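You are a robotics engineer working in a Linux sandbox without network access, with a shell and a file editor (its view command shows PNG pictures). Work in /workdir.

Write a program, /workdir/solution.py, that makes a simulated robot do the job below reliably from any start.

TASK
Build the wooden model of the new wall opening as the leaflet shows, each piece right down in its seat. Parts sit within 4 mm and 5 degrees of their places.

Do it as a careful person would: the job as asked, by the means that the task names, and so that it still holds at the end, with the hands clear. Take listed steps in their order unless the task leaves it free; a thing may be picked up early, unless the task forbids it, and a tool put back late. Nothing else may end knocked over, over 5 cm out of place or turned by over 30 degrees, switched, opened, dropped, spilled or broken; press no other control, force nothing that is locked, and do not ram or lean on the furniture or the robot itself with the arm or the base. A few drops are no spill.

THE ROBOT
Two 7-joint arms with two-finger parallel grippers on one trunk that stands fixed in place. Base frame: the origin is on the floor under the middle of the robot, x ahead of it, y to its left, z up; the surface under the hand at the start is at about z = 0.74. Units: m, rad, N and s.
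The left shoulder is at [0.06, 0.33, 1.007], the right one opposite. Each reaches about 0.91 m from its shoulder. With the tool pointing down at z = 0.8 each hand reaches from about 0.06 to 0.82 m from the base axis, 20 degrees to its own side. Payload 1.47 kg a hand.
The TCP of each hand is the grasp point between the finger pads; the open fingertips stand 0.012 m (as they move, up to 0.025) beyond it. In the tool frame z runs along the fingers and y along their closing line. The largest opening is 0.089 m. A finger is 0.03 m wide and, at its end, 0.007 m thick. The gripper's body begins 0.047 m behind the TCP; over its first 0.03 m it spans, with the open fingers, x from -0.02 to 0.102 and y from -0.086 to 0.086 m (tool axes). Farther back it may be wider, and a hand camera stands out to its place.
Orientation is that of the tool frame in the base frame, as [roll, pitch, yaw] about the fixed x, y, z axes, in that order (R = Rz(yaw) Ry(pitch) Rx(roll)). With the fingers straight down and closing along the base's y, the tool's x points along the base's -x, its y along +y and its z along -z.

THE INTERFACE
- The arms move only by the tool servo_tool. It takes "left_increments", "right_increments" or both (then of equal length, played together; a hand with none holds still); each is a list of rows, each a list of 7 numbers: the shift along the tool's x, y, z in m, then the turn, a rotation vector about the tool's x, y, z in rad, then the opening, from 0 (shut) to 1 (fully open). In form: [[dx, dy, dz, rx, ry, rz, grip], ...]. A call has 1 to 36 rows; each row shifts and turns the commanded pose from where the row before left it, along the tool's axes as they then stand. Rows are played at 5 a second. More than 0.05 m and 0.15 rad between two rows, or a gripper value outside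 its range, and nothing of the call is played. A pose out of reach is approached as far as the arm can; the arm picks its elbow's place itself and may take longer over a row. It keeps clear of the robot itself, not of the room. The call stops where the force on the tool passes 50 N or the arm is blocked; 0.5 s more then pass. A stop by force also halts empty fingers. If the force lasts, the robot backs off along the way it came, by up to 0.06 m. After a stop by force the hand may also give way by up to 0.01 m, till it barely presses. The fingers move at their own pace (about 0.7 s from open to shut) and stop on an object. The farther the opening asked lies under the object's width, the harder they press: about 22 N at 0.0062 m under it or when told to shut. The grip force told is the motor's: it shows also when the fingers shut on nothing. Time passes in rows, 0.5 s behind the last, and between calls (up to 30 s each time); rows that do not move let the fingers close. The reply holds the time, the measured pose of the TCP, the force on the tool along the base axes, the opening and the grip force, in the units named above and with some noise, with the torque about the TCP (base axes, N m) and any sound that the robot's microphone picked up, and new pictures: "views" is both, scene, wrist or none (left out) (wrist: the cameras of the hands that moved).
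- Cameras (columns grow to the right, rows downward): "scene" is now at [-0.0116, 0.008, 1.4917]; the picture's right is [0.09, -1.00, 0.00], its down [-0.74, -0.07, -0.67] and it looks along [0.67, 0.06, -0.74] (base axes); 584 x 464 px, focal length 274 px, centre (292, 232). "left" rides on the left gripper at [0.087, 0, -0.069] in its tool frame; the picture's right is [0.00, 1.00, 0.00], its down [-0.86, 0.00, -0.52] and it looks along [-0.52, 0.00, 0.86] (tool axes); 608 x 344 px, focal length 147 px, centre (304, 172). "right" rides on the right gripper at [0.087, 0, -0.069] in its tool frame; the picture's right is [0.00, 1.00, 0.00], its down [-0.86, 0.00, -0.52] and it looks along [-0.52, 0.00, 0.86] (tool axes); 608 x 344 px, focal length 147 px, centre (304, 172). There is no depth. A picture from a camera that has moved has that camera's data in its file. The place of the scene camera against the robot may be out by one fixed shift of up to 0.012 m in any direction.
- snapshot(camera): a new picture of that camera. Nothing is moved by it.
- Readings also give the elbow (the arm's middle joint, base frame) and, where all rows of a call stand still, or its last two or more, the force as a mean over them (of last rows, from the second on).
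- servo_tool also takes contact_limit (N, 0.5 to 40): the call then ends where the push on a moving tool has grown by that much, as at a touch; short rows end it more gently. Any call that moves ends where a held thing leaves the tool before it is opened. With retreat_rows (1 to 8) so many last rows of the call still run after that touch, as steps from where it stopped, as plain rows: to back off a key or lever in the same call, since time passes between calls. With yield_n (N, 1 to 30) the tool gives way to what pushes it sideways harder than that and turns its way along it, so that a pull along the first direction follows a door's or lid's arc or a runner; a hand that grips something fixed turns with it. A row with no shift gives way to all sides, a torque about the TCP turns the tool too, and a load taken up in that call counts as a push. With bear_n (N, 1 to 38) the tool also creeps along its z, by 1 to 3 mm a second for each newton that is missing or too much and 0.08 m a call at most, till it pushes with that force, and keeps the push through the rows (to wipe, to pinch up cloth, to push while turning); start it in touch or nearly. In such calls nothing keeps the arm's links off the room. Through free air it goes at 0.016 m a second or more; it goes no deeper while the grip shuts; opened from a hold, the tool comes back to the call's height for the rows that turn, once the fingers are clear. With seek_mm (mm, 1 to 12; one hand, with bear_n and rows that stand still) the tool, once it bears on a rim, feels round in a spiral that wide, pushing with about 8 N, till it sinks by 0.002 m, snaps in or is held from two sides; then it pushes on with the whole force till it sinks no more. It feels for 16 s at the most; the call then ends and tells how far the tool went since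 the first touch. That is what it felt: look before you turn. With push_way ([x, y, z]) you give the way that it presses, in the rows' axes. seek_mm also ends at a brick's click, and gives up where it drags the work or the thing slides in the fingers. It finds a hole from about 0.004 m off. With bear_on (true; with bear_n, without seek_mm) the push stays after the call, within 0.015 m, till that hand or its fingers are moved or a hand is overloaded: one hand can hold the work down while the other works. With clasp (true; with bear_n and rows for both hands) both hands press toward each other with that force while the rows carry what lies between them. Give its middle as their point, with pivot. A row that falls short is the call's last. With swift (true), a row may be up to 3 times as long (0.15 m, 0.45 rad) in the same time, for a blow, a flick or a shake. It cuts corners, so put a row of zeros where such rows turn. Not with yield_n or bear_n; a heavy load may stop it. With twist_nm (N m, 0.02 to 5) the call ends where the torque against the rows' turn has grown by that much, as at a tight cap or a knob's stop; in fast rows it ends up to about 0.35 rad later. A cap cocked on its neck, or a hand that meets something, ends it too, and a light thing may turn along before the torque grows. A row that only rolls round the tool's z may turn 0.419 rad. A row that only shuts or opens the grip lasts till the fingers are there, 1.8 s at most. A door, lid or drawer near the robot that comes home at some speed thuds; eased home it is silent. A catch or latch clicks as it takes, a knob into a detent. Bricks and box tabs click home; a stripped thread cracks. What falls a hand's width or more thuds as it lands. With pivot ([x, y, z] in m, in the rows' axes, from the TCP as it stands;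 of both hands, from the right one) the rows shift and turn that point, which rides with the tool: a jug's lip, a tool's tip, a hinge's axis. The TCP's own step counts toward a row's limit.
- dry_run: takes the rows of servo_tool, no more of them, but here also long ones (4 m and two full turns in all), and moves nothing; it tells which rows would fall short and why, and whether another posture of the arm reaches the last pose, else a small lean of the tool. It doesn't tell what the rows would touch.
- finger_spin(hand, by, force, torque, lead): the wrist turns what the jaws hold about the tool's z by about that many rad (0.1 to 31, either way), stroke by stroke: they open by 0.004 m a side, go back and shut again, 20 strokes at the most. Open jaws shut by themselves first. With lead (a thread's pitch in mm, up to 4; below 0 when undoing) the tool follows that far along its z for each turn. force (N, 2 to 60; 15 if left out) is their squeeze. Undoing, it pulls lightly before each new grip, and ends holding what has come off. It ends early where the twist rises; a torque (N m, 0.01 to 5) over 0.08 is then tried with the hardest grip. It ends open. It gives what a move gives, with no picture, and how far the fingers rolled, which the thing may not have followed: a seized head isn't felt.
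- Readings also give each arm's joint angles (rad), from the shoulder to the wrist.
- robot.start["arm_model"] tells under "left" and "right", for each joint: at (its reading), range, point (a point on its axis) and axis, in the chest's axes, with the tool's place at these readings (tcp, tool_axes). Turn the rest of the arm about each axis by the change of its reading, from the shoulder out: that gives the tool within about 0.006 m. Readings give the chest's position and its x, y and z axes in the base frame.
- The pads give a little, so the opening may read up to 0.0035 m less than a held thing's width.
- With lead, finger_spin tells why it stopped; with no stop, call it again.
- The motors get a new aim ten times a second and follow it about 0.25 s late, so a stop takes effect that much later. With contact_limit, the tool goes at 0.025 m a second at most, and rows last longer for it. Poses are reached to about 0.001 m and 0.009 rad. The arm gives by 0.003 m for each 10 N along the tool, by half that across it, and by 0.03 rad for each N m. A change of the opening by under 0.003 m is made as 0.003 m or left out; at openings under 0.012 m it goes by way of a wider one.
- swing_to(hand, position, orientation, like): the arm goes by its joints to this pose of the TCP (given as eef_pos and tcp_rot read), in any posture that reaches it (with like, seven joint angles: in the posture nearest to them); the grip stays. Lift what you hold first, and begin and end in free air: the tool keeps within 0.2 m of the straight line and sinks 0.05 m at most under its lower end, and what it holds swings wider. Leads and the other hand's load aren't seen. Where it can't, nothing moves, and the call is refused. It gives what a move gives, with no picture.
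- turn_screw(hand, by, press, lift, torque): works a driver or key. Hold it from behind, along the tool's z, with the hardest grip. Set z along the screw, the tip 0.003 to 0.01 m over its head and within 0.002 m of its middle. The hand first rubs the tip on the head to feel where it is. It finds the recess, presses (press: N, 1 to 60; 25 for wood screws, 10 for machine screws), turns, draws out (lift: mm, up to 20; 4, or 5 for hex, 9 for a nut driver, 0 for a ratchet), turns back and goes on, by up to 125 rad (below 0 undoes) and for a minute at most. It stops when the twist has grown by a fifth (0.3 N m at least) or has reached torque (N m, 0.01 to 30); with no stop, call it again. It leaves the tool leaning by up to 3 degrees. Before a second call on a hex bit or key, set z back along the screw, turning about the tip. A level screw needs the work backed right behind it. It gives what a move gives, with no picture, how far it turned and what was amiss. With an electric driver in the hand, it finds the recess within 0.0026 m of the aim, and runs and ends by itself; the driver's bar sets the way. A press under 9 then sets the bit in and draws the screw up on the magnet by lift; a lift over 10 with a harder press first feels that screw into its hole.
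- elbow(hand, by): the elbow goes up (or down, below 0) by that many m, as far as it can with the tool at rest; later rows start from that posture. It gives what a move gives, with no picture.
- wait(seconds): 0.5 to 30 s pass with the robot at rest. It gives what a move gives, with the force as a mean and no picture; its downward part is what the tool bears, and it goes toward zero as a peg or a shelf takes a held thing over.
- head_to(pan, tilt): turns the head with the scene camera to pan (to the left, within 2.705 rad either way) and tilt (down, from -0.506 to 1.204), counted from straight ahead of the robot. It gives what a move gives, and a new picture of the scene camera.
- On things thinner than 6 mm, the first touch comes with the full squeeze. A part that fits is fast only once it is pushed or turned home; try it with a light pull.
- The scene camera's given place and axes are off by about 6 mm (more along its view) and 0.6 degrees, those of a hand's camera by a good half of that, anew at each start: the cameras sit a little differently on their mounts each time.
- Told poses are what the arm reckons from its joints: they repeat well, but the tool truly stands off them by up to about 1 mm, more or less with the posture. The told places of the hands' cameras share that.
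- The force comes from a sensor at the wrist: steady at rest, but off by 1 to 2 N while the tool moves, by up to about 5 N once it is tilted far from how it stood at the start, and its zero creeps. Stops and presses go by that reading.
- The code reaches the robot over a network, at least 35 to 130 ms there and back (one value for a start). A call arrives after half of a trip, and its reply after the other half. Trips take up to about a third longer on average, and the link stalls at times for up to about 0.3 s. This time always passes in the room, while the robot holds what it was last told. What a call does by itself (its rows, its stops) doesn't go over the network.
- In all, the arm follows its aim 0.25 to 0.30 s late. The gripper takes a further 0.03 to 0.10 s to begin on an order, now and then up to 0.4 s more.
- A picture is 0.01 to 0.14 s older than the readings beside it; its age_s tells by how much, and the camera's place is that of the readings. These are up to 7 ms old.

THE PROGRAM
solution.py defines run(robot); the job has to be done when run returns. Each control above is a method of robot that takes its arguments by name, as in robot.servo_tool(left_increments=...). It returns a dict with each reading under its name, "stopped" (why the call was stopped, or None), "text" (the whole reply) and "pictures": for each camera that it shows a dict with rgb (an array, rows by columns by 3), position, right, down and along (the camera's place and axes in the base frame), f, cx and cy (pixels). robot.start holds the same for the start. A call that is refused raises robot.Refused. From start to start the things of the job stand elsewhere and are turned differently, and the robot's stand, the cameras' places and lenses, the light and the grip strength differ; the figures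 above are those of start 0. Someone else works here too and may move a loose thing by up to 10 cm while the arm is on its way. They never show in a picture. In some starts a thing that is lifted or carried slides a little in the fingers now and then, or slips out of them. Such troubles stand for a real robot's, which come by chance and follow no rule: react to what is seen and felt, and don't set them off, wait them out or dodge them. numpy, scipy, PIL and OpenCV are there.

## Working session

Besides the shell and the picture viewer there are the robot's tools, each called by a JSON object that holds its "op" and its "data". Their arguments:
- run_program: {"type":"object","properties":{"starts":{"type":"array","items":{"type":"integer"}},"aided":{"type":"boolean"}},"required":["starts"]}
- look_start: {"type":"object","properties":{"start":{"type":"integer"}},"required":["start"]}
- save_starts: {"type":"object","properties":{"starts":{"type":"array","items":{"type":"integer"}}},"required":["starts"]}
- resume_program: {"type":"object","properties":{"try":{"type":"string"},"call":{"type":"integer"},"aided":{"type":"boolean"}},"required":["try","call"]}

Start 0 reads:
time_s: 0.0
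left_eef_pos: [0.4253, 0.1823, 1.0496]
left_tcp_rot: [-3.141, 0.0, -3.14]
left_wrist_force: [0.0, 0.0, 0.0]
left_torque: [0.0, 0.0, 0.0]
left_opening: 0.0888
left_finger_force: 0.1
left_joint angles: [0.684, -0.3, -0.258, 2.1, -0.077, 1.333, -2.686]
left_elbow: [0.039, 0.3639, 1.3021]
right_eef_pos: [0.3381, -0.6183, 1.1114]
right_tcp_rot: [3.142, 0.0, 3.141]
right_wrist_force: [0.0, 0.0, 0.0]
right_torque: [0.0, 0.0, 0.0]
right_opening: 0.0888
right_finger_force: 0.1
right_joint angles: [-0.96, -0.255, 0.131, 1.89, 0.033, 1.504, 2.307]
right_elbow: [0.0521, -0.307, 1.304]
chest position: [0.0003, 0.0, 1.0071]
chest axes: [[1.0, 0.0, 0.0], [0.0, 1.0, 0.0], [0.0, 0.0, 1.0]]
head pan, tilt: [0.087, 0.836]
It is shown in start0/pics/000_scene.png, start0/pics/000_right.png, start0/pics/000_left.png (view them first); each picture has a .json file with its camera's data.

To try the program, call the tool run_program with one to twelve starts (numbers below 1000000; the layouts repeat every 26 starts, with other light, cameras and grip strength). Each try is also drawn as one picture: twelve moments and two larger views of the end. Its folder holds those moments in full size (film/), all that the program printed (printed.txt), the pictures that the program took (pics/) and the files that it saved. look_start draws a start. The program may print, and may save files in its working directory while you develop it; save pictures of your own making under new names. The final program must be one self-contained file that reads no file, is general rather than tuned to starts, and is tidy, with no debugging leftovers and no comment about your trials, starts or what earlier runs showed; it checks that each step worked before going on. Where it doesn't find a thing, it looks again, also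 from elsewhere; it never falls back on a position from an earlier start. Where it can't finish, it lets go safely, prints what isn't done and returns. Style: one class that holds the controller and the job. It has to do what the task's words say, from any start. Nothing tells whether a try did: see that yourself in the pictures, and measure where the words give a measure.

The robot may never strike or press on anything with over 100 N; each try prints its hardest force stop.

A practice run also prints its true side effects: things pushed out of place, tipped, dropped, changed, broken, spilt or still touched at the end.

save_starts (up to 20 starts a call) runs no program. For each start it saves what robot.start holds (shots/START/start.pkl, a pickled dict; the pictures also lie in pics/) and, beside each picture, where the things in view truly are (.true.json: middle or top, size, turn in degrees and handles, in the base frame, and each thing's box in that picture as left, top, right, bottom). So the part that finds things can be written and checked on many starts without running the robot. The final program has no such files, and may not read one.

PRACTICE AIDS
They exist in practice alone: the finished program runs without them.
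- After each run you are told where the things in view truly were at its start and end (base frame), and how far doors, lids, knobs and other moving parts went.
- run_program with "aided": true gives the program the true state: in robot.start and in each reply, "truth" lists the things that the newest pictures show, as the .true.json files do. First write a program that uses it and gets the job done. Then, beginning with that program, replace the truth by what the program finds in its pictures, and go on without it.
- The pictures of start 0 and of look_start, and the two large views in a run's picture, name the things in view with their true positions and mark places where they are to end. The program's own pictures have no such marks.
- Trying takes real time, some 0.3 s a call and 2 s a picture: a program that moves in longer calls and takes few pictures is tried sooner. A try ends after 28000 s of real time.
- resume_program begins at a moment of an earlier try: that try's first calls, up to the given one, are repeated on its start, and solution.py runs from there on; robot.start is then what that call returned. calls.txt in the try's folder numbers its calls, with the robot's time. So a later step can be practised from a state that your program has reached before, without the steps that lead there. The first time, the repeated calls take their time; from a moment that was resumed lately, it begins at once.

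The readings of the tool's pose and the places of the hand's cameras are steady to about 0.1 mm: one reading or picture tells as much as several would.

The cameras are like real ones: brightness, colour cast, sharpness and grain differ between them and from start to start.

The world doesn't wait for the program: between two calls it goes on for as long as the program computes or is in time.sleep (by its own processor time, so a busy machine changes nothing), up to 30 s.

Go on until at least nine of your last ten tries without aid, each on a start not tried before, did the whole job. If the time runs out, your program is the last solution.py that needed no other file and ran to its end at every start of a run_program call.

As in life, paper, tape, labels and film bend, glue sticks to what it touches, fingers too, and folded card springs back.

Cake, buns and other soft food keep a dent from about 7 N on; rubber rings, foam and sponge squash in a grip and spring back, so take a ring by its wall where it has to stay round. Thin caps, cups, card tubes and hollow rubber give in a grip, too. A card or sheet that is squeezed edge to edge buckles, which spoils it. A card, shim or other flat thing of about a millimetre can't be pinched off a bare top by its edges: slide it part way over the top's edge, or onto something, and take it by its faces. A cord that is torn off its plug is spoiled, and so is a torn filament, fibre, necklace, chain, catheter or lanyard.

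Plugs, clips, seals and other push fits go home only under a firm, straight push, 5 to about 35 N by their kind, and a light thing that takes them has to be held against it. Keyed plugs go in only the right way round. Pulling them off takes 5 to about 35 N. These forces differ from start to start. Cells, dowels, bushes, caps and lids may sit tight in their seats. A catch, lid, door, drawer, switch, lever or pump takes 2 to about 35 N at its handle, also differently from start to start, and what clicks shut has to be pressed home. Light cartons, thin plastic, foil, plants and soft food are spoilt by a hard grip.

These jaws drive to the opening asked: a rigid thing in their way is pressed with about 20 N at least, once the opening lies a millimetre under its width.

```bash
cd /workdir; ls -laR . | head -50; cat start0/pics/*.json; nproc; python3 -c "import cv2, scipy, numpy; print(cv2.__version__, scipy.__version__, numpy.__version__)"
```

```text
.:
total 16
drwxr-xr-x  4 agent agent 4096 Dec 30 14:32 .
drwxr-xr-x 22 root  root  4096 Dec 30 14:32 ..
drwxr-xr-x  2 agent agent 4096 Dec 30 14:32 pics
drwxr-xr-x  3 agent agent 4096 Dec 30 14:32 start0

./pics:
total 8
drwxr-xr-x 2 agent agent 4096 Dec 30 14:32 .
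drwxr-xr-x 4 agent agent 4096 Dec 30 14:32 ..

./start0:
total 12
drwxr-xr-x 3 agent agent 4096 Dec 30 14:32 .
drwxr-xr-x 4 agent agent 4096 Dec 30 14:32 ..
drwxr-xr-x 2 agent agent 4096 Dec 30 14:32 pics

./start0/pics:
total 1036
drwxr-xr-x 2 agent agent   4096 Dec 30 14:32 .
drwxr-xr-x 3 agent agent   4096 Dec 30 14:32 ..
-rw-r--r-- 1 agent agent    191 Jan  1  1970 000_left.json
-rw-r--r-- 1 agent agent 319296 Jan  1  1970 000_left.png
-rw-r--r-- 1 agent agent    196 Jan  1  1970 000_right.json
-rw-r--r-- 1 agent agent 281801 Jan  1  1970 000_right.png
-rw-r--r-- 1 agent agent    196 Jan  1  1970 000_scene.json
-rw-r--r-- 1 agent agent 434881 Jan  1  1970 000_scene.png
{"position": [0.3382, 0.1813, 1.1192], "right": [-0.0031, 1.0, 0.0003], "down": [0.856, 0.0025, 0.517], "along": [0.517, 0.0017, -0.856], "f": 146.8, "cx": 304.0, "cy": 172.0, "age_s": 0.044}{"position": [0.2502, -0.6175, 1.1809], "right": [-0.0013, 1.0, 0.0002], "down": [0.8555, 0.0011, 0.5178], "along": [0.5178, 0.0009, -0.8555], "f": 146.8, "cx": 304.0, "cy": 172.0, "age_s": 0.026}{"position": [-0.0116, 0.008, 1.4917], "right": [0.088, -0.9961, 0.0], "down": [-0.7396, -0.0654, -0.6699], "along": [0.6673, 0.059, -0.7424], "f": 273.9, "cx": 292.0, "cy": 232.0, "age_s": 0.035}2
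4.12.0 1.16.1 2.3.5
```

View /workdir/start0/pics/000_scene.png

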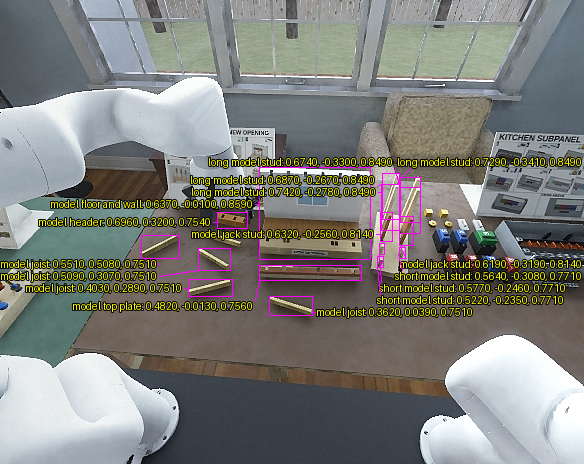

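View /workdir/start0/pics/000_right.png

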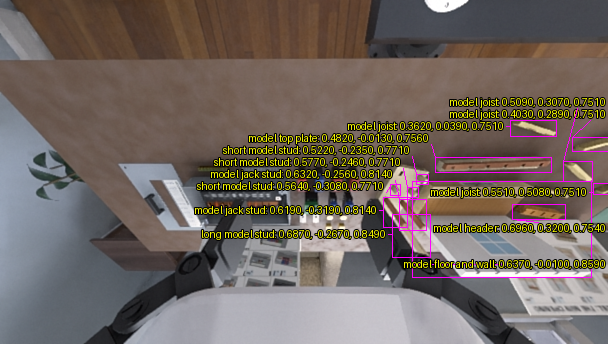

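View /workdir/start0/pics/000_left.png

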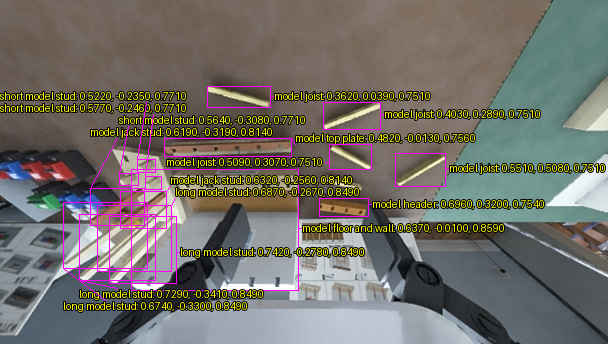

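{"op": "save_starts", "data": {"starts": [0,1,2,3,4,5,6,7,8,9,10,11,12]}}

```text
shots/0: start.pkl, pics/000_scene.true.json, pics/000_right.true.json, pics/000_left.true.json
shots/1: start.pkl, pics/000_scene.true.json, pics/000_right.true.json, pics/000_left.true.json
shots/2: start.pkl, pics/000_scene.true.json, pics/000_right.true.json, pics/000_left.true.json
shots/3: start.pkl, pics/000_scene.true.json, pics/000_right.true.json, pics/000_left.true.json
shots/4: start.pkl, pics/000_scene.true.json, pics/000_right.true.json, pics/000_left.true.json
shots/5: start.pkl, pics/000_scene.true.json, pics/000_right.true.json, pics/000_left.true.json
shots/6: start.pkl, pics/000_scene.true.json, pics/000_right.true.json, pics/000_left.true.json
shots/7: start.pkl, pics/000_scene.true.json, pics/000_right.true.json, pics/000_left.true.json
shots/8: start.pkl, pics/000_scene.true.json, pics/000_right.true.json, pics/000_left.true.json
shots/9: start.pkl, pics/000_scene.true.json, pics/000_right.true.json, pics/000_left.true.json
shots/10: start.pkl, pics/000_scene.true.json, pics/000_right.true.json, pics/000_left.true.json
shots/11: start.pkl, pics/000_scene.true.json, pics/000_right.true.json, pics/000_left.true.json
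shots/12: start.pkl, pics/000_scene.true.json, pics/000_right.true.json, pics/000_left.true.json
```

{"op": "look_start", "data": {"start": 1}}

```text
time_s: 0.0
left_eef_pos: [0.3821, 0.0857, 1.0946]
left_tcp_rot: [3.141, 0.0, 3.141]
left_wrist_force: [0.0, 0.0, 0.0]
left_torque: [0.0, 0.0, 0.0]
left_opening: 0.0887
left_finger_force: 0.0
left_joint angles: [0.663, -0.248, -0.012, 1.934, -0.003, 1.456, -2.489]
left_elbow: [0.0441, 0.3431, 1.3041]
right_eef_pos: [0.4067, -0.276, 1.0562]
right_tcp_rot: [3.142, 0.0, -3.141]
right_wrist_force: [0.0, 0.0, 0.0]
right_torque: [0.0, 0.0, 0.0]
right_opening: 0.0887
right_finger_force: 0.0
right_joint angles: [1.477, -0.874, -0.871, 2.155, -0.628, 1.628, -2.358]
right_elbow: [0.081, -0.536, 1.2209]
chest position: [-0.0, 0.0002, 1.007]
chest axes: [[1.0, 0.0004, 0.0], [-0.0004, 1.0, 0.0], [0.0, 0.0, 1.0]]
head pan, tilt: [0.101, 0.871]
pictures: runs/002_start1/pics/000_scene.png, runs/002_start1/pics/000_right.png, runs/002_start1/pics/000_left.png
```

```bash
cd /workdir; ls shots/0 shots/0/pics; cat shots/0/pics/000_scene.true.json; python3 -c "
import pickle
d=pickle.load(open('shots/0/start.pkl','rb'))
for k,v in d.items():
    if k!='pictures': print(k, v)
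for k,v in d['pictures'].items(): print(k,{a:(b if a!='rgb' else b.shape) for a,b in v.items()})
"
```

```text
shots/0:
pics
start.pkl

shots/0/pics:
000_left.json
000_left.png
000_left.true.json
000_right.json
000_right.png
000_right.true.json
000_scene.json
000_scene.png
000_scene.true.json
{"time_s": 0.0, "things": [{"name": "model floor and wall", "centre": [0.637, -0.01, 0.859], "size": [0.34, 0.164, 0.238], "yaw": -90.0, "tilt": 0, "foot_top_z": [0.74, 0.978], "box": [259, 167, 370, 259]}, {"name": "long model stud", "centre": [0.729, -0.341, 0.849], "size": [0.01, 0.018, 0.21], "yaw": -101.0, "tilt": 0, "foot_top_z": [0.744, 0.954], "box": [400, 177, 420, 222]}, {"name": "long model stud", "centre": [0.742, -0.278, 0.849], "size": [0.01, 0.018, 0.21], "yaw": -101.0, "tilt": 0, "foot_top_z": [0.744, 0.954], "box": [382, 173, 399, 219]}, {"name": "long model stud", "centre": [0.674, -0.33, 0.849], "size": [0.01, 0.018, 0.21], "yaw": -101.0, "tilt": 0, "foot_top_z": [0.744, 0.954], "box": [399, 187, 420, 233]}, {"name": "long model stud", "centre": [0.687, -0.267, 0.849], "size": [0.01, 0.018, 0.21], "yaw": -101.0, "tilt": 0, "foot_top_z": [0.744, 0.954], "box": [381, 184, 399, 230]}, {"name": "model jack stud", "centre": [0.619, -0.319, 0.814], "size": [0.01, 0.018, 0.14], "yaw": -101.0, "tilt": 0, "foot_top_z": [0.744, 0.884], "box": [399, 216, 413, 245]}, {"name": "model jack stud", "centre": [0.632, -0.256, 0.814], "size": [0.01, 0.018, 0.14], "yaw": -101.0, "tilt": 0, "foot_top_z": [0.744, 0.884], "box": [380, 212, 392, 241]}, {"name": "short model stud", "centre": [0.564, -0.308, 0.771], "size": [0.01, 0.018, 0.053], "yaw": -101.0, "tilt": 0, "foot_top_z": [0.744, 0.797], "box": [399, 247, 405, 258]}, {"name": "short model stud", "centre": [0.577, -0.246, 0.771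], "size": [0.01, 0.018, 0.053], "yaw": -101.0, "tilt": 0, "foot_top_z": [0.744, 0.797], "box": [379, 243, 384, 254]}, {"name": "short model stud", "centre": [0.522, -0.235, 0.771], "size": [0.01, 0.018, 0.053], "yaw": -101.0, "tilt": 0, "foot_top_z": [0.744, 0.797], "box": [377, 256, 383, 267]}, {"name": "model header", "centre": [0.696, 0.32, 0.754], "size": [0.179, 0.028, 0.028], "yaw": -100.0, "tilt": 0, "foot_top_z": [0.74, 0.768], "box": [217, 212, 247, 228]}, {"name": "model top plate", "centre": [0.482, -0.013, 0.756], "size": [0.313, 0.032, 0.033], "yaw": -88.0, "tilt": 0, "foot_top_z": [0.74, 0.773], "box": [259, 265, 361, 280]}, {"name": "model joist", "centre": [0.362, 0.039, 0.751], "size": [0.01, 0.128, 0.022], "yaw": -15.0, "tilt": 0, "foot_top_z": [0.74, 0.762], "box": [269, 296, 312, 315]}, {"name": "model joist", "centre": [0.403, 0.289, 0.751], "size": [0.01, 0.128, 0.022], "yaw": 22.0, "tilt": 0, "foot_top_z": [0.74, 0.762], "box": [188, 279, 232, 296]}, {"name": "model joist", "centre": [0.551, 0.508, 0.751], "size": [0.01, 0.128, 0.022], "yaw": -136.0, "tilt": 0, "foot_top_z": [0.74, 0.762], "box": [141, 235, 179, 258]}, {"name": "model joist", "centre": [0.509, 0.307, 0.751], "size": [0.01, 0.128, 0.022], "yaw": -28.0, "tilt": 0, "foot_top_z": [0.74, 0.762], "box": [198, 248, 230, 270]}]}stopped None
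text time_s: 0.0
left_eef_pos: [0.4253, 0.1823, 1.0496]
left_tcp_rot: [-3.141, 0.0, -3.14]
left_wrist_force: [0.0, 0.0, 0.0]
left_torque: [0.0, 0.0, 0.0]
left_opening: 0.0888
left_finger_force: 0.1
left_joint angles: [0.684, -0.3, -0.258, 2.1, -0.077, 1.333, -2.686]
left_elbow: [0.039, 0.3639, 1.3021]
right_eef_pos: [0.3381, -0.6183, 1.1114]
right_tcp_rot: [3.142, 0.0, 3.141]
right_wrist_force: [0.0, 0.0, 0.0]
right_torque: [0.0, 0.0, 0.0]
right_opening: 0.0888
right_finger_force: 0.1
right_joint angles: [-0.96, -0.255, 0.131, 1.89, 0.033, 1.504, 2.307]
right_elbow: [0.0521, -0.307, 1.304]
chest position: [0.0003, 0.0, 1.0071]
chest axes: [[1.0, 0.0, 0.0], [0.0, 1.0, 0.0], [0.0, 0.0, 1.0]]
head pan, tilt: [0.087, 0.836]
time_s 0.0
left_eef_pos [0.4253, 0.1823, 1.0496]
left_tcp_rot [-3.141, 0.0, -3.14]
left_wrist_force [0.0, 0.0, 0.0]
left_torque [0.0, 0.0, 0.0]
left_opening 0.0888
left_finger_force 0.1
left_joint angles [0.684, -0.3, -0.258, 2.1, -0.077, 1.333, -2.686]
left_elbow [0.039, 0.3639, 1.3021]
right_eef_pos [0.3381, -0.6183, 1.1114]
right_tcp_rot [3.142, 0.0, 3.141]
right_wrist_force [0.0, 0.0, 0.0]
right_torque [0.0, 0.0, 0.0]
right_opening 0.0888
right_finger_force 0.1
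right_joint angles [-0.96, -0.255, 0.131, 1.89, 0.033, 1.504, 2.307]
right_elbow [0.0521, -0.307, 1.304]
chest position [0.0003, 0.0, 1.0071]
chest axes [[1.0, 0.0, 0.0], [0.0, 1.0, 0.0], [0.0, 0.0, 1.0]]
head pan, tilt [0.087, 0.836]
arm_model {'left': {'at': [0.68417, -0.29985, -0.25918, 2.09981, -0.07749, 1.33308, -2.68571], 'range': [[-3.05433, 3.05433], [-2.02458, 2.05949], [-3.05433, 3.05433], [-0.05236, 3.15905], [-3.05433, 3.05433], [-1.65806, 3.10669], [-3.05433, 3.05433]], 'point': [[0.06, 0.33, 0.0], [0.06, 0.33, 0.0], [-0.0071, 0.3847, 0.2799], [0.039, 0.3645, 0.2949], [0.3571, 0.2158, 0.2893], [0.3571, 0.2158, 0.2893], [0.4253, 0.1824, 0.1923]], 'axis': [[0.0, 0.0, -1.0], [0.632, 0.775, 0.0], [0.2289, -0.1867, -0.9554], [0.4211, 0.9038, -0.0757], [-0.8732, 0.4266, 0.2356], [0.4388, 0.8986, -0.0005], [0.0003, 0.0004, 1.0]], 'slides': [False, False, False, False, False, False, False], 'tcp': [0.4253, 0.1823, 0.0425], 'tool_axes': [[-1.0, -0.0016, 0.0003], [-0.0016, 1.0, -0.0004], [-0.0003, -0.0004, -1.0]]}, 'right': {'at': [-0.95976, -0.25534, 0.13177, 1.89019, 0.03334, 1.50412, 2.30733], 'range': [[-3.05433, 3.05433], [-2.02458, 2.05949], [-3.05433, 3.05433], [-0.05236, 3.15905], [-3.05433, 3.05433], [-1.65806, 3.10669], [-3.05433, 3.05433]], 'point': [[0.06, -0.33, 0.0], [0.06, -0.33, 0.0], [0.0175, -0.2694, 0.2835], [0.0521, -0.3067, 0.2966], [0.287, -0.5619, 0.3513], [0.287, -0.5619, 0.3513], [0.338, -0.6183, 0.2543]], 'axis': [[0.0, 0.0, 1.0], [0.819, 0.5738, 0.0], [-0.1449, 0.2069, 0.9676], [0.739, 0.6729, -0.0332], [0.6702, -0.7392, -0.0661], [0.7409, 0.6717, 0.0], [0.0004, -0.0004, -1.0]], 'slides': [False, False, False, False, False, False, False], 'tcp': [0.3381, -0.6183, 0.1045], 'tool_axes': [[-1.0, 0.0, -0.0004], [0.0, 1.0, -0.0004], [0.0004, -0.0004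, -1.0]]}}
scene {'position': array([-0.0116,  0.008 ,  1.4917]), 'right': array([ 0.088 , -0.9961,  0.    ]), 'down': array([-0.7396, -0.0654, -0.6699]), 'along': array([ 0.6673,  0.059 , -0.7424]), 'f': 273.9, 'cx': 292.0, 'cy': 232.0, 'age_s': 0.035, 'rgb': (464, 584, 3)}
right {'position': array([ 0.2502, -0.6175,  1.1809]), 'right': array([-1.3e-03,  1.0e+00,  2.0e-04]), 'down': array([0.8555, 0.0011, 0.5178]), 'along': array([ 0.5178,  0.0009, -0.8555]), 'f': 146.8, 'cx': 304.0, 'cy': 172.0, 'age_s': 0.026, 'rgb': (344, 608, 3)}
left {'position': array([0.3382, 0.1813, 1.1192]), 'right': array([-3.1e-03,  1.0e+00,  3.0e-04]), 'down': array([0.856 , 0.0025, 0.517 ]), 'along': array([ 0.517 ,  0.0017, -0.856 ]), 'f': 146.8, 'cx': 304.0, 'cy': 172.0, 'age_s': 0.044, 'rgb': (344, 608, 3)}
```

View /workdir/runs/002_start1/pics/000_scene.png

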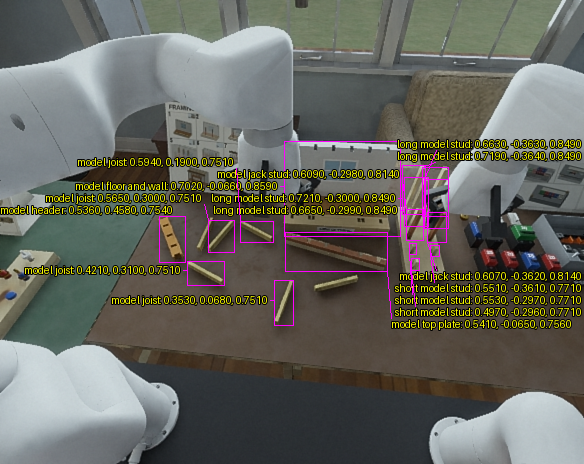

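```bash
cd /workdir; mkdir -p v; cat > crop.py <<'E'
import sys
from PIL import Image
def crop(p,out,box=None,s=3):
    im=Image.open(p).convert('RGB')
    if box: im=im.crop(box)
    im=im.resize((int(im.width*s),int(im.height*s)),Image.LANCZOS); im.save(out)
if __name__=='__main__':
    a=sys.argv
    crop(a[1],a[2],tuple(map(int,a[4:8])) if len(a)>4 else None,float(a[3]))
E
python3 crop.py shots/0/pics/000_scene.png v/a.png 4 120 110 460 330
python3 - <<'E'
from PIL import Image
W=Image.new('RGB',(584*3,300*4))
for i in range(12):
    W.paste(Image.open(f'/workdir/shots/{i+1}/pics/000_scene.png').crop((0,70,584,370)),((i%3)*584,(i//3)*300))
W.save('/workdir/v/b.png')
E
```

```text
(no output)
```

View /workdir/v/a.png

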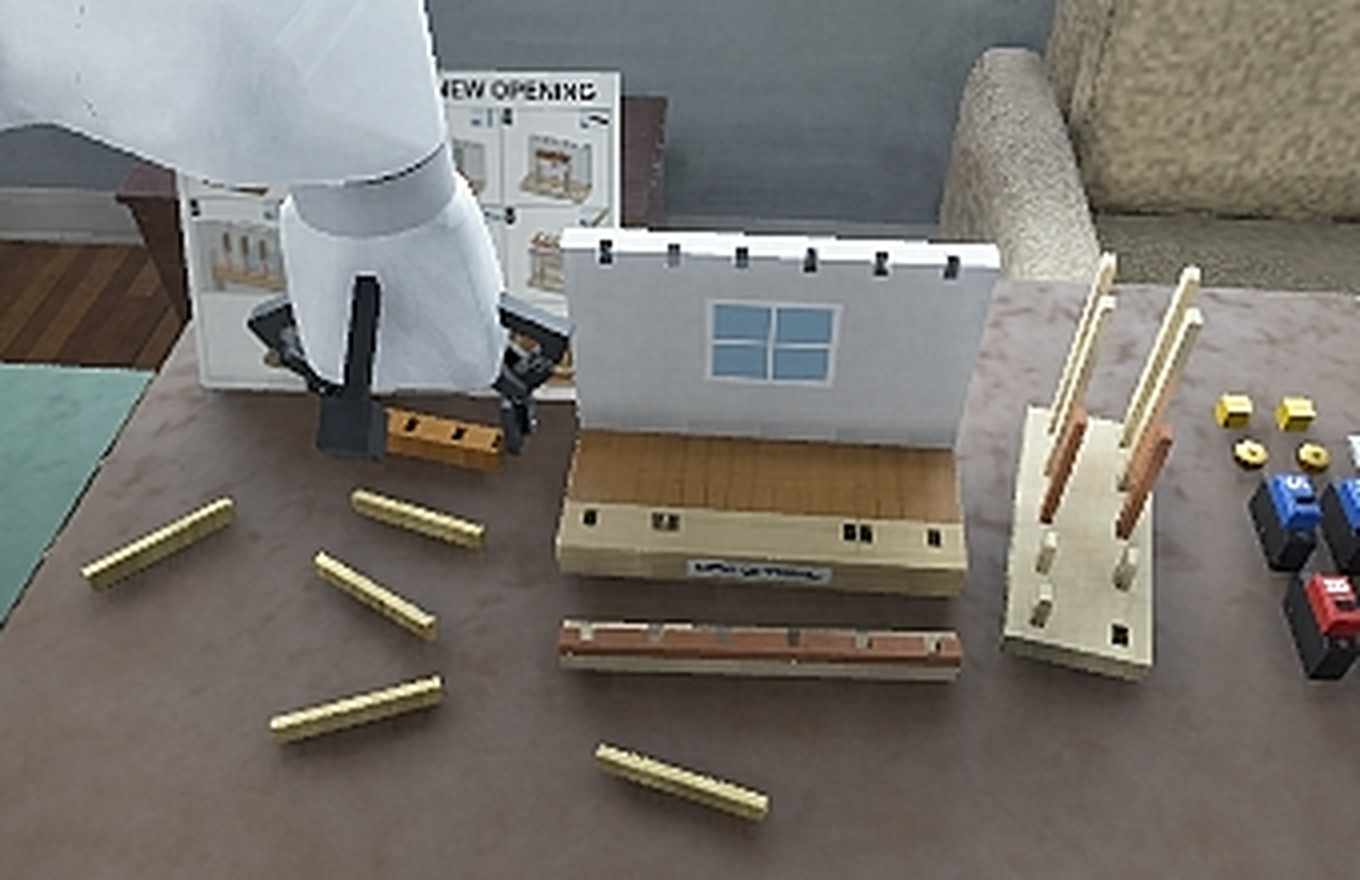

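View /workdir/v/b.png

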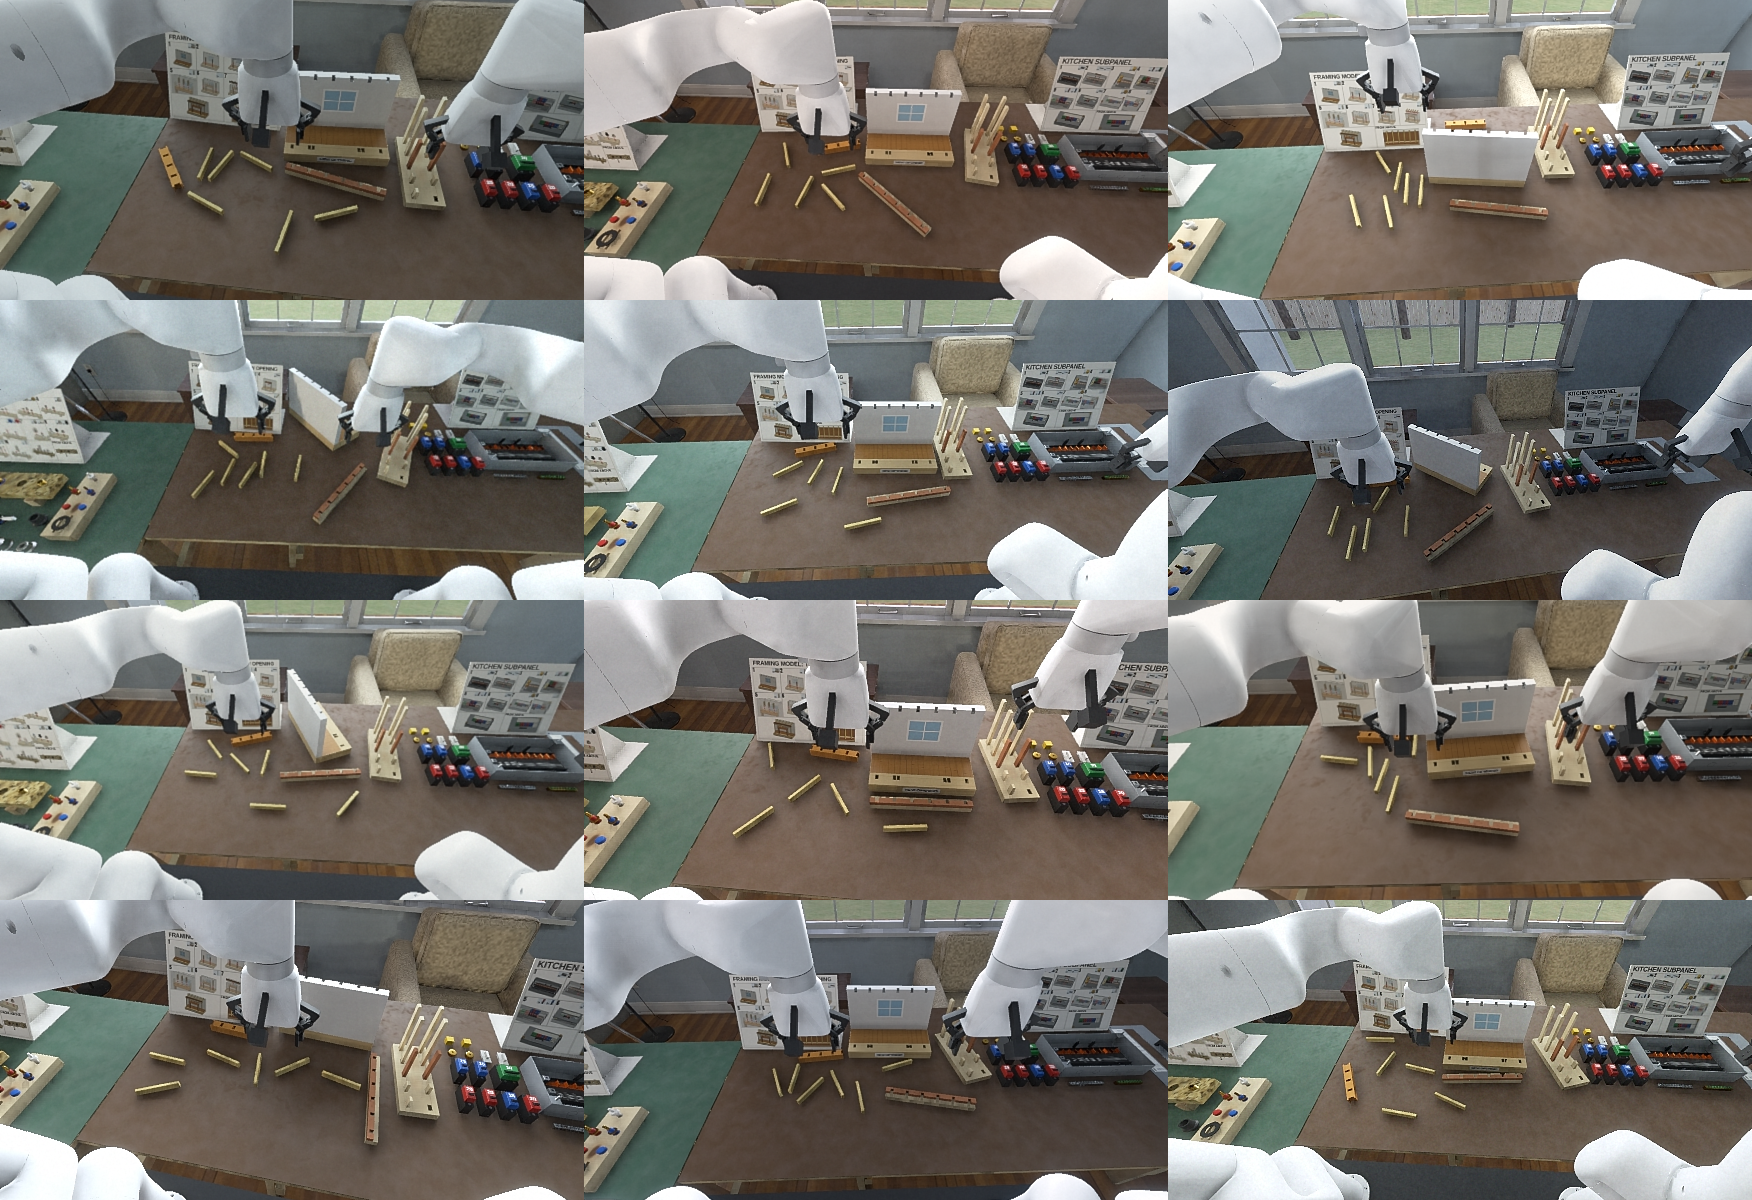

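{"op": "save_starts", "data": {"starts": [13,14,15,16,17,18,19,20,21,22,23,24,25]}}

```text
shots/13: start.pkl, pics/000_scene.true.json, pics/000_right.true.json, pics/000_left.true.json
shots/14: start.pkl, pics/000_scene.true.json, pics/000_right.true.json, pics/000_left.true.json
shots/15: start.pkl, pics/000_scene.true.json, pics/000_right.true.json, pics/000_left.true.json
shots/16: start.pkl, pics/000_scene.true.json, pics/000_right.true.json, pics/000_left.true.json
shots/17: start.pkl, pics/000_scene.true.json, pics/000_right.true.json, pics/000_left.true.json
shots/18: start.pkl, pics/000_scene.true.json, pics/000_right.true.json, pics/000_left.true.json
shots/19: start.pkl, pics/000_scene.true.json, pics/000_right.true.json, pics/000_left.true.json
shots/20: start.pkl, pics/000_scene.true.json, pics/000_right.true.json, pics/000_left.true.json
shots/21: start.pkl, pics/000_scene.true.json, pics/000_right.true.json, pics/000_left.true.json
shots/22: start.pkl, pics/000_scene.true.json, pics/000_right.true.json, pics/000_left.true.json
shots/23: start.pkl, pics/000_scene.true.json, pics/000_right.true.json, pics/000_left.true.json
shots/24: start.pkl, pics/000_scene.true.json, pics/000_right.true.json, pics/000_left.true.json
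shots/25: start.pkl, pics/000_scene.true.json, pics/000_right.true.json, pics/000_left.true.json
```

```bash
cd /workdir; python3 - <<'E'
from PIL import Image
import json,glob
W=Image.new('RGB',(584*3,300*5))
for k,i in enumerate(range(13,26)):
    W.paste(Image.open(f'/workdir/shots/{i}/pics/000_scene.png').crop((0,70,584,370)),((k%3)*584,(k//3)*300))
W.save('/workdir/v/b.png')
for i in range(26):
    th={}
    for c in ['scene','left','right']:
        for t in json.load(open(f'shots/{i}/pics/000_{c}.true.json'))['things']:
            th[(t['name'],tuple(t['centre']))]=t
    s=''
    for t in th.values():
        if t['name'] in('model floor and wall','model header','model top plate'): s+=f" {t['name'][6:9]} {t['centre'][:2]} {t['yaw']} {t['size'] if i==0 or t['tilt'] else ''}"
    st=[t for t in th.values() if 'stud' in t['name']]
    print(i,s,'studs',len(st),st[0]['centre'][:2],st[0]['yaw'],'joists',sum('joist' in t['name'] for t in th.values()), set(t['name'] for t in th.values())-{'model floor and wall','model header','model top plate','model joist','long model stud','model jack stud','short model stud'})
E
```

```text
0  flo [0.637, -0.01] -90.0 [0.34, 0.164, 0.238] hea [0.696, 0.32] -100.0 [0.179, 0.028, 0.028] top [0.482, -0.013] -88.0 [0.313, 0.032, 0.033] studs 9 [0.729, -0.341] -101.0 joists 4 set()
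1  flo [0.702, -0.066] -88.0  hea [0.536, 0.458] -144.0  top [0.541, -0.065] -104.0  studs 9 [0.719, -0.364] -91.0 joists 4 set()
2  flo [0.658, -0.097] -90.0  hea [0.649, 0.19] -74.0  top [0.405, -0.033] -133.0  studs 9 [0.74, -0.434] -99.0 joists 4 set()
3  flo [0.619, -0.104] 84.0  hea [0.86, -0.077] -89.0  top [0.429, -0.154] -100.0  studs 9 [0.798, -0.436] -91.0 joists 4 set()
4  flo [0.853, -0.118] 38.0  hea [0.731, 0.207] -89.0  top [0.447, -0.172] 140.0  studs 9 [0.721, -0.497] -112.0 joists 4 set()
5  flo [0.637, -0.098] -92.0  hea [0.693, 0.248] 103.0  top [0.439, -0.136] -82.0  studs 9 [0.766, -0.375] -89.0 joists 4 set()
6  flo [0.765, -0.074] 50.0  hea [0.724, 0.218] -89.0  top [0.428, -0.071] 122.0  studs 9 [0.732, -0.394] -84.0 joists 4 set()
7  flo [0.773, -0.064] 23.0  hea [0.702, 0.23] -71.0  top [0.52, -0.071] -84.0  studs 9 [0.752, -0.387] -97.0 joists 4 set()
8  flo [0.619, -0.087] -89.0  hea [0.684, 0.221] -97.0  top [0.491, -0.084] -88.0  studs 9 [0.777, -0.402] -83.0 joists 4 set()
9  flo [0.614, -0.065] -85.0  hea [0.696, 0.265] -94.0  top [0.361, -0.005] -99.0  studs 9 [0.73, -0.41] -97.0 joists 4 set()
10  flo [0.791, 0.029] 85.0  hea [0.686, 0.363] -96.0  top [0.501, -0.142] 179.0  studs 9 [0.704, -0.293] -87.0 joists 4 set()
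11  flo [0.739, -0.084] -92.0  hea [0.664, 0.202] -85.0  top [0.444, -0.208] 79.0  studs 9 [0.772, -0.381] -76.0 joists 4 set()
12  flo [0.619, -0.069] -90.0  hea [0.445, 0.46] 27.0  top [0.495, -0.058] -86.0  studs 9 [0.721, -0.382] -73.0 joists 4 set()
13  flo [0.647, -0.081] -92.0  top [0.389, -0.091] 49.0  studs 9 [0.681, -0.364] -80.0 joists 5 set()
14  flo [0.709, -0.079] -85.0  hea [0.665, 0.247] -89.0  top [0.422, -0.078] 57.0  studs 9 [0.644, -0.376] -91.0 joists 4 set()
15  flo [0.731, -0.008] 6.0  hea [0.725, 0.22] 88.0  top [0.402, -0.076] -46.0  studs 9 [0.722, -0.356] -97.0 joists 4 set()
16  flo [0.616, 0.046] -90.0  hea [0.687, 0.383] -95.0  top [0.435, -0.106] -74.0  studs 9 [0.791, -0.339] -104.0 joists 4 set()
17  flo [0.619, -0.032] -84.0  hea [0.698, 0.274] -97.0  top [0.461, -0.241] 89.0  studs 9 [0.765, -0.419] -101.0 joists 4 set()
18  flo [0.595, -0.092] -87.0  hea [0.643, 0.237] -78.0  top [0.784, -0.103] 102.0  studs 9 [0.757, -0.421] -93.0 joists 4 set()
19  flo [0.752, -0.024] -96.0  hea [0.776, 0.353] -103.0  top [0.592, -0.044] -84.0  studs 9 [0.72, -0.337] -86.0 joists 4 set()
20  flo [0.63, -0.065] -94.0  hea [0.697, 0.27] -98.0  top [0.503, -0.06] -90.0  studs 9 [0.779, -0.415] -86.0 joists 4 set()
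21  flo [0.741, -0.14] -88.0  hea [0.741, 0.18] -98.0  top [0.597, -0.091] -81.0  studs 9 [0.705, -0.421] -84.0 joists 4 set()
22  flo [0.666, -0.118] 174.0  hea [0.678, 0.299] -93.0  top [0.377, 0.034] 89.0  studs 9 [0.64, -0.336] -92.0 joists 4 set()
23  flo [0.753, -0.086] -38.0  hea [0.684, 0.255] -86.0  top [0.423, -0.112] -122.0  studs 9 [0.658, -0.382] -88.0 joists 4 set()
24  flo [0.766, 0.007] -179.0  hea [0.665, 0.367] -94.0  top [0.449, 0.095] 82.0  studs 9 [0.65, -0.319] -117.0 joists 4 set()
25  flo [0.614, -0.036] -94.0  hea [0.684, 0.273] -94.0  top [0.364, -0.131] 125.0  studs 9 [0.796, -0.402] -102.0 joists 4 set()
```

View /workdir/v/b.png

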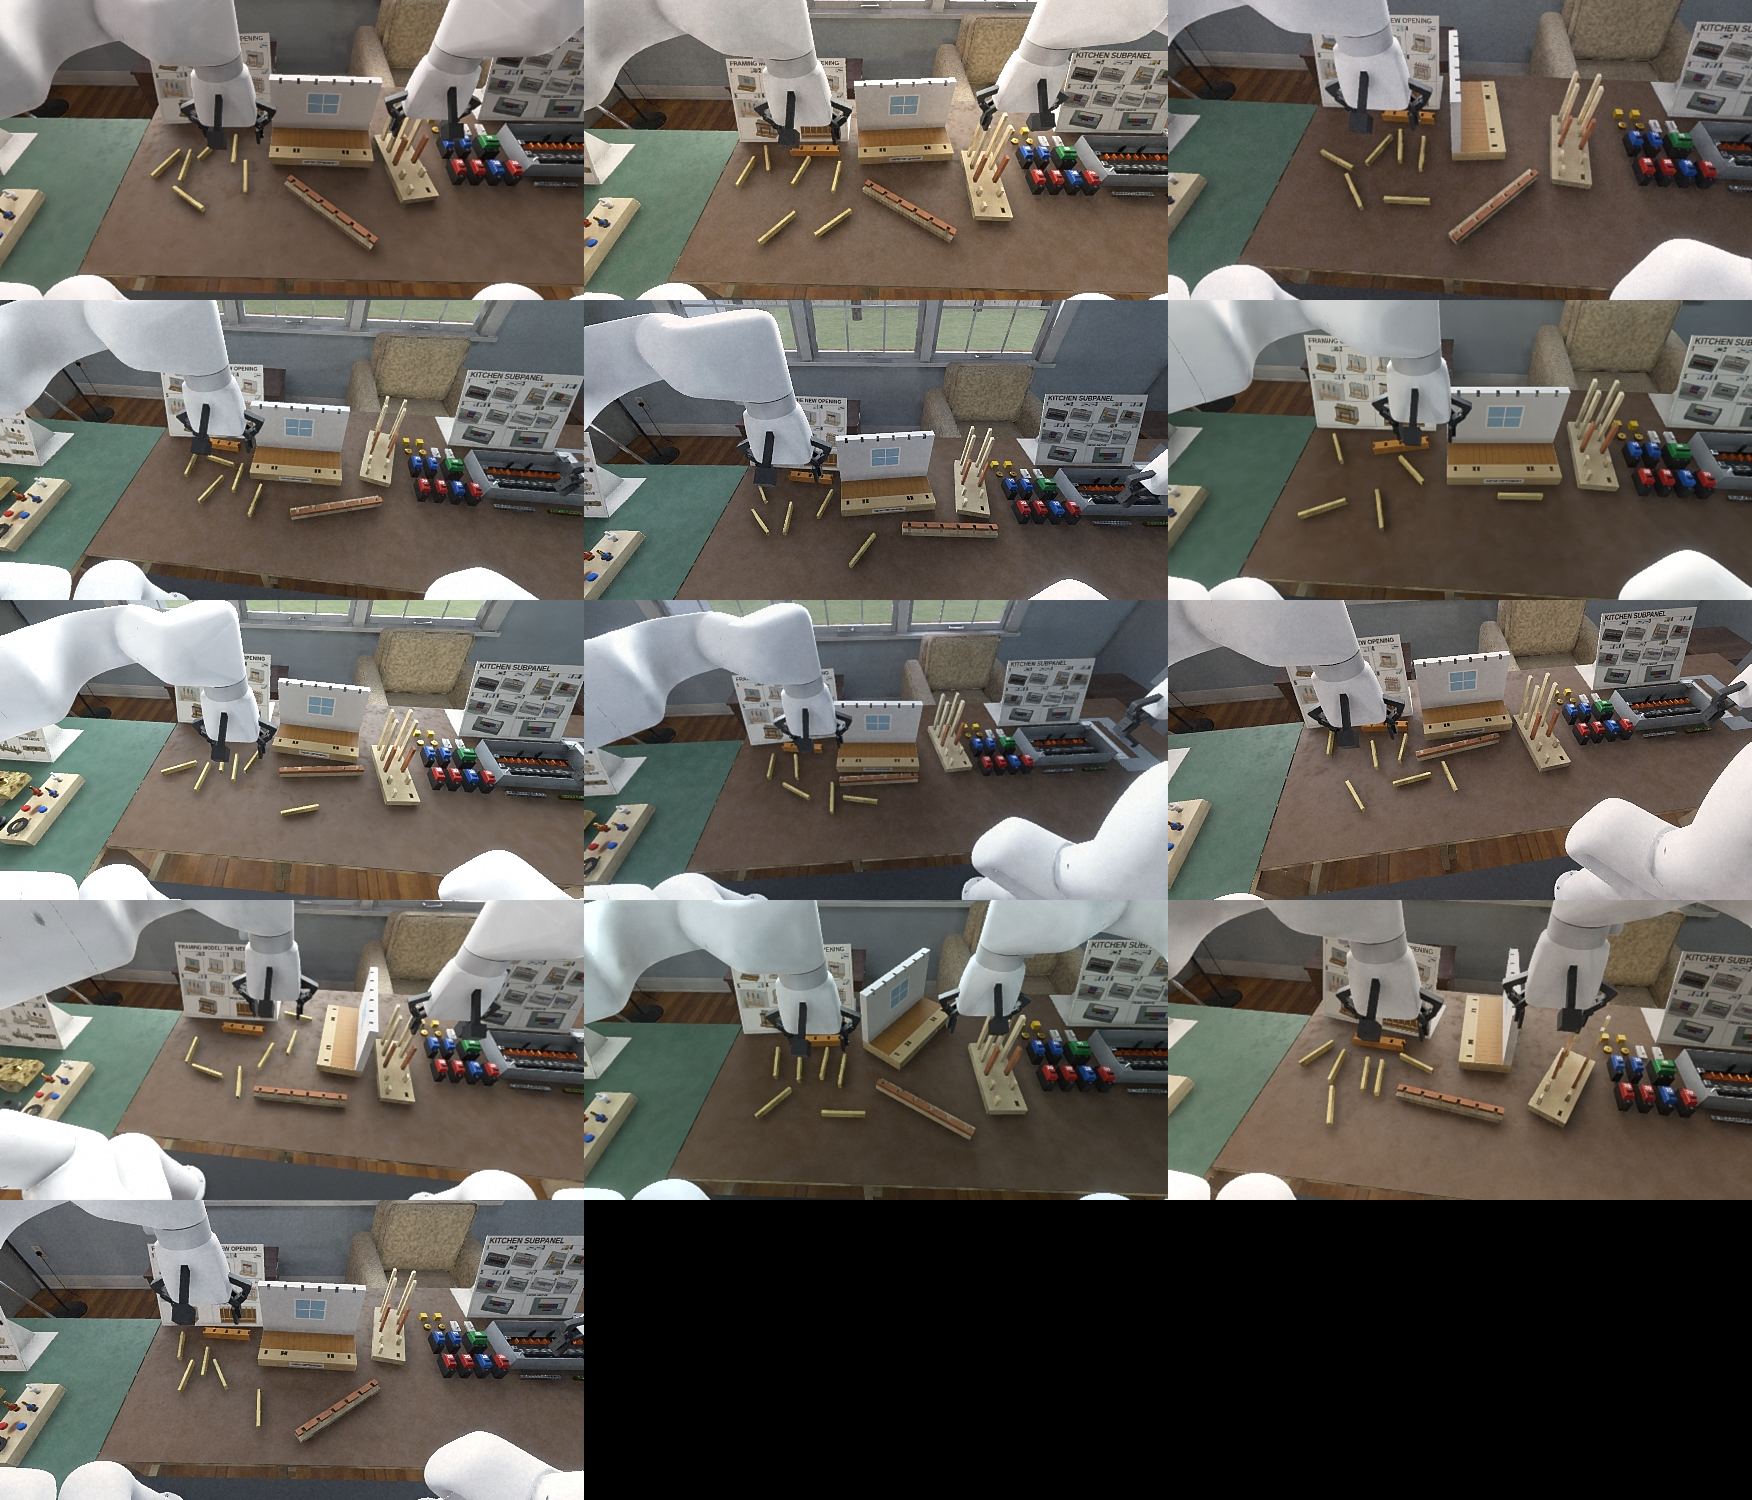

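```bash
cd /workdir; cat > lib0.py <<'E'
import numpy as np, math
from scipy.spatial.transform import Rotation as Rot
def Rz(a): return Rot.from_rotvec([0,0,a]).as_matrix()
def Ry(a): return Rot.from_rotvec([0,a,0]).as_matrix()
def Rx(a): return Rot.from_rotvec([a,0,0]).as_matrix()
DOWN=np.diag([-1.,1,-1])
class B:
    def __init__(s,robot):
        s.r=robot; s.st=dict(robot.start); s.g={'left':1.,'right':1.}
    def upd(s,r):
        s.st.update(r); return r
    def pose(s,h):
        return np.array(s.st[h+'_eef_pos']),Rot.from_euler('xyz',s.st[h+'_tcp_rot']).as_matrix()
    def rows(s,h,p,R,g,step=0.04,rstep=0.12):
        p0,R0=s.pose(h)
        rv=Rot.from_matrix(R0.T@R).as_rotvec()
        n=max(1,int(math.ceil(max(np.linalg.norm(p-p0)/step,np.linalg.norm(rv)/rstep))))
        out=[];Rc=R0
        for i in range(n):
            out.append([*(Rc.T@(p-p0)/n),*(rv/n),g]);Rc=Rc@Rot.from_rotvec(rv/n).as_matrix()
        return [[float(x) for x in r] for r in out]
    def go(s,h,p,R=None,g=None,step=0.04,**kw):
        if R is None: R=s.pose(h)[1]
        if g is not None: s.g[h]=g
        rows=s.rows(h,np.array(p,float),R,s.g[h],step)
        while rows:
            r=s.upd(s.r.servo_tool(**{h+'_increments':rows[:36]},**kw)); rows=rows[36:]
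            if r['stopped']: break
        pp,RR=s.pose(h)
        print(h,np.round(p,4),'err',np.round(pp-p,4),np.round(Rot.from_matrix(RR@R.T).as_rotvec(),3),r['stopped'],r[h+'_wrist_force'],r['time_s'])
        return r
    def cam_to(s,h,c,R,**kw):
        return s.go(h,np.array(c)-R@np.array([0.087,0,-0.069]),R,**kw)
E
python3 - <<'E'
import json,numpy as np
c=json.load(open('/workdir/shots/0/pics/000_scene.json'))
def ray(u,v): return np.array(c['along'])+np.array(c['right'])*(u-c['cx'])/c['f']+np.array(c['down'])*(v-c['cy'])/c['f']
for u,v in [(170,206),(262,210)]:
    d=ray(u,v);p=np.array(c['position']);print(p+d*(0.74-p[2])/d[2])
for x in (0.8,0.85,0.9):
  d=ray(275,128);print(p+d*(x-p[0])/d[0])
E
```

```text
[0.76169415 0.57153335 0.74      ]
[0.77118387 0.19724227 0.74      ]
[0.8        0.13340521 1.07151658]
[0.85       0.14113101 1.04563047]
[0.9        0.14885681 1.01974435]
```

```bash
cd /workdir; cat lib0.py > solution.py; cat >> solution.py <<'E'
def run(robot):
    b=B(robot)
    R=Ry(-0.65)@DOWN
    b.go('left',[0.45,0.36,1.05],DOWN)
    b.cam_to('left',[0.58,0.36,1.02],R,views='both')
    for c in ([0.69,0.46,1.0],[0.69,0.27,1.0],[0.665,0.27,0.92],[0.665,0.46,0.92]):
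        b.cam_to('left',c,R,views='wrist')
    b.go('left',[0.45,0.36,1.05],DOWN)
    b.go('left',[0.3,0.6,1.1],DOWN,views='both')
E
```

```text
(no output)
```

{"op": "run_program", "data": {"starts": [0], "aided": true}}

```text
start 0: the program ran to its end; ended at 19 s after 8 calls; force stops 0; side effects: none; picture: runs/004_start0/film.png
truly, at the start (base frame, m): model floor and wall middle [0.637, -0.01, 0.859], turned -90.0 degrees; long model stud middle [0.729, -0.341, 0.849], turned -101.0 degrees; long model stud middle [0.742, -0.278, 0.849], turned -101.0 degrees; long model stud middle [0.674, -0.33, 0.849], turned -101.0 degrees; long model stud middle [0.687, -0.267, 0.849], turned -101.0 degrees; model jack stud middle [0.619, -0.319, 0.814], turned -101.0 degrees; model jack stud middle [0.632, -0.256, 0.814], turned -101.0 degrees; short model stud middle [0.564, -0.308, 0.771], turned -101.0 degrees; short model stud middle [0.577, -0.246, 0.771], turned -101.0 degrees; short model stud middle [0.522, -0.235, 0.771], turned -101.0 degrees; model header middle [0.696, 0.32, 0.754], turned -100.0 degrees; model top plate middle [0.482, -0.013, 0.756], turned -88.0 degrees; model joist middle [0.362, 0.039, 0.751], turned -15.0 degrees; model joist middle [0.403, 0.289, 0.751], turned 22.0 degrees; model joist middle [0.551, 0.508, 0.751], turned -136.0 degrees; model joist middle [0.509, 0.307, 0.751], turned -28.0 degrees
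truly, at the end (base frame, m): model floor and wall middle [0.637, -0.01, 0.859], turned -90.0 degrees; long model stud middle [0.729, -0.341, 0.849], turned -101.0 degrees; long model stud middle [0.742, -0.278, 0.849], turned -101.0 degrees; long model stud middle [0.674, -0.33, 0.849], turned -101.0 degrees; long model stud middle [0.687, -0.267, 0.849], turned -101.0 degrees; model jack stud middle [0.619, -0.319, 0.814], turned -101.0 degrees; model jack stud middle [0.632, -0.256, 0.814], turned -101.0 degrees; short model stud middle [0.564, -0.308, 0.771], turned -101.0 degrees; short model stud middle [0.577, -0.246, 0.771], turned -101.0 degrees; short model stud middle [0.522, -0.235, 0.771], turned -101.0 degrees; model header middle [0.696, 0.32, 0.754], turned -100.0 degrees; model top plate middle [0.482, -0.013, 0.756], turned -88.0 degrees; model joist middle [0.362, 0.039, 0.751], turned -15.0 degrees; model joist middle [0.851, 0.02, 0.751], turned -95.0 degrees; model joist middle [0.403, 0.289, 0.751], turned 22.0 degrees; model joist middle [0.551, 0.508, 0.751], turned -136.0 degrees
left [0.45 0.36 1.05] err [ 0.0007 -0.0011 -0.0001] [-0.001 -0.     0.002] None [-0.1, -0.2, 0.1] 2.4
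left [0.691  0.36   1.0177] err [-0.0009  0.0005 -0.0007] [0.    0.002 0.002] None [0.2, 0.2, 0.8] 5.2
left [0.801  0.46   0.9977] err [ 0.001  -0.0007  0.0021] [ 0.    -0.001 -0.001] None [0.2, 0.2, 0.5] 7.4
left [0.801  0.27   0.9977] err [-0.0008  0.0011 -0.0018] [ 0.    -0.003 -0.001] None [0.4, 0.4, 0.7] 9.8
left [0.776  0.27   0.9177] err [-0.0006 -0.0005  0.0002] [-0.001  0.003 -0.003] None [-0.3, 0.4, 0.7] 11.3
left [0.776  0.46   0.9177] err [-0.     -0.0005  0.0011] [-0.    -0.003 -0.004] None [0.2, -0.6, 1.3] 12.9
left [0.45 0.36 1.05] err [ 0.0006 -0.0021  0.0005] [0.    0.004 0.006] None [0.0, -0.3, -0.2] 16.3
left [0.3 0.6 1.1] err [0.0001 0.0002 0.0003] [ 0.004 -0.004 -0.003] None [-0.2, -0.3, 0.1] 18.5
```

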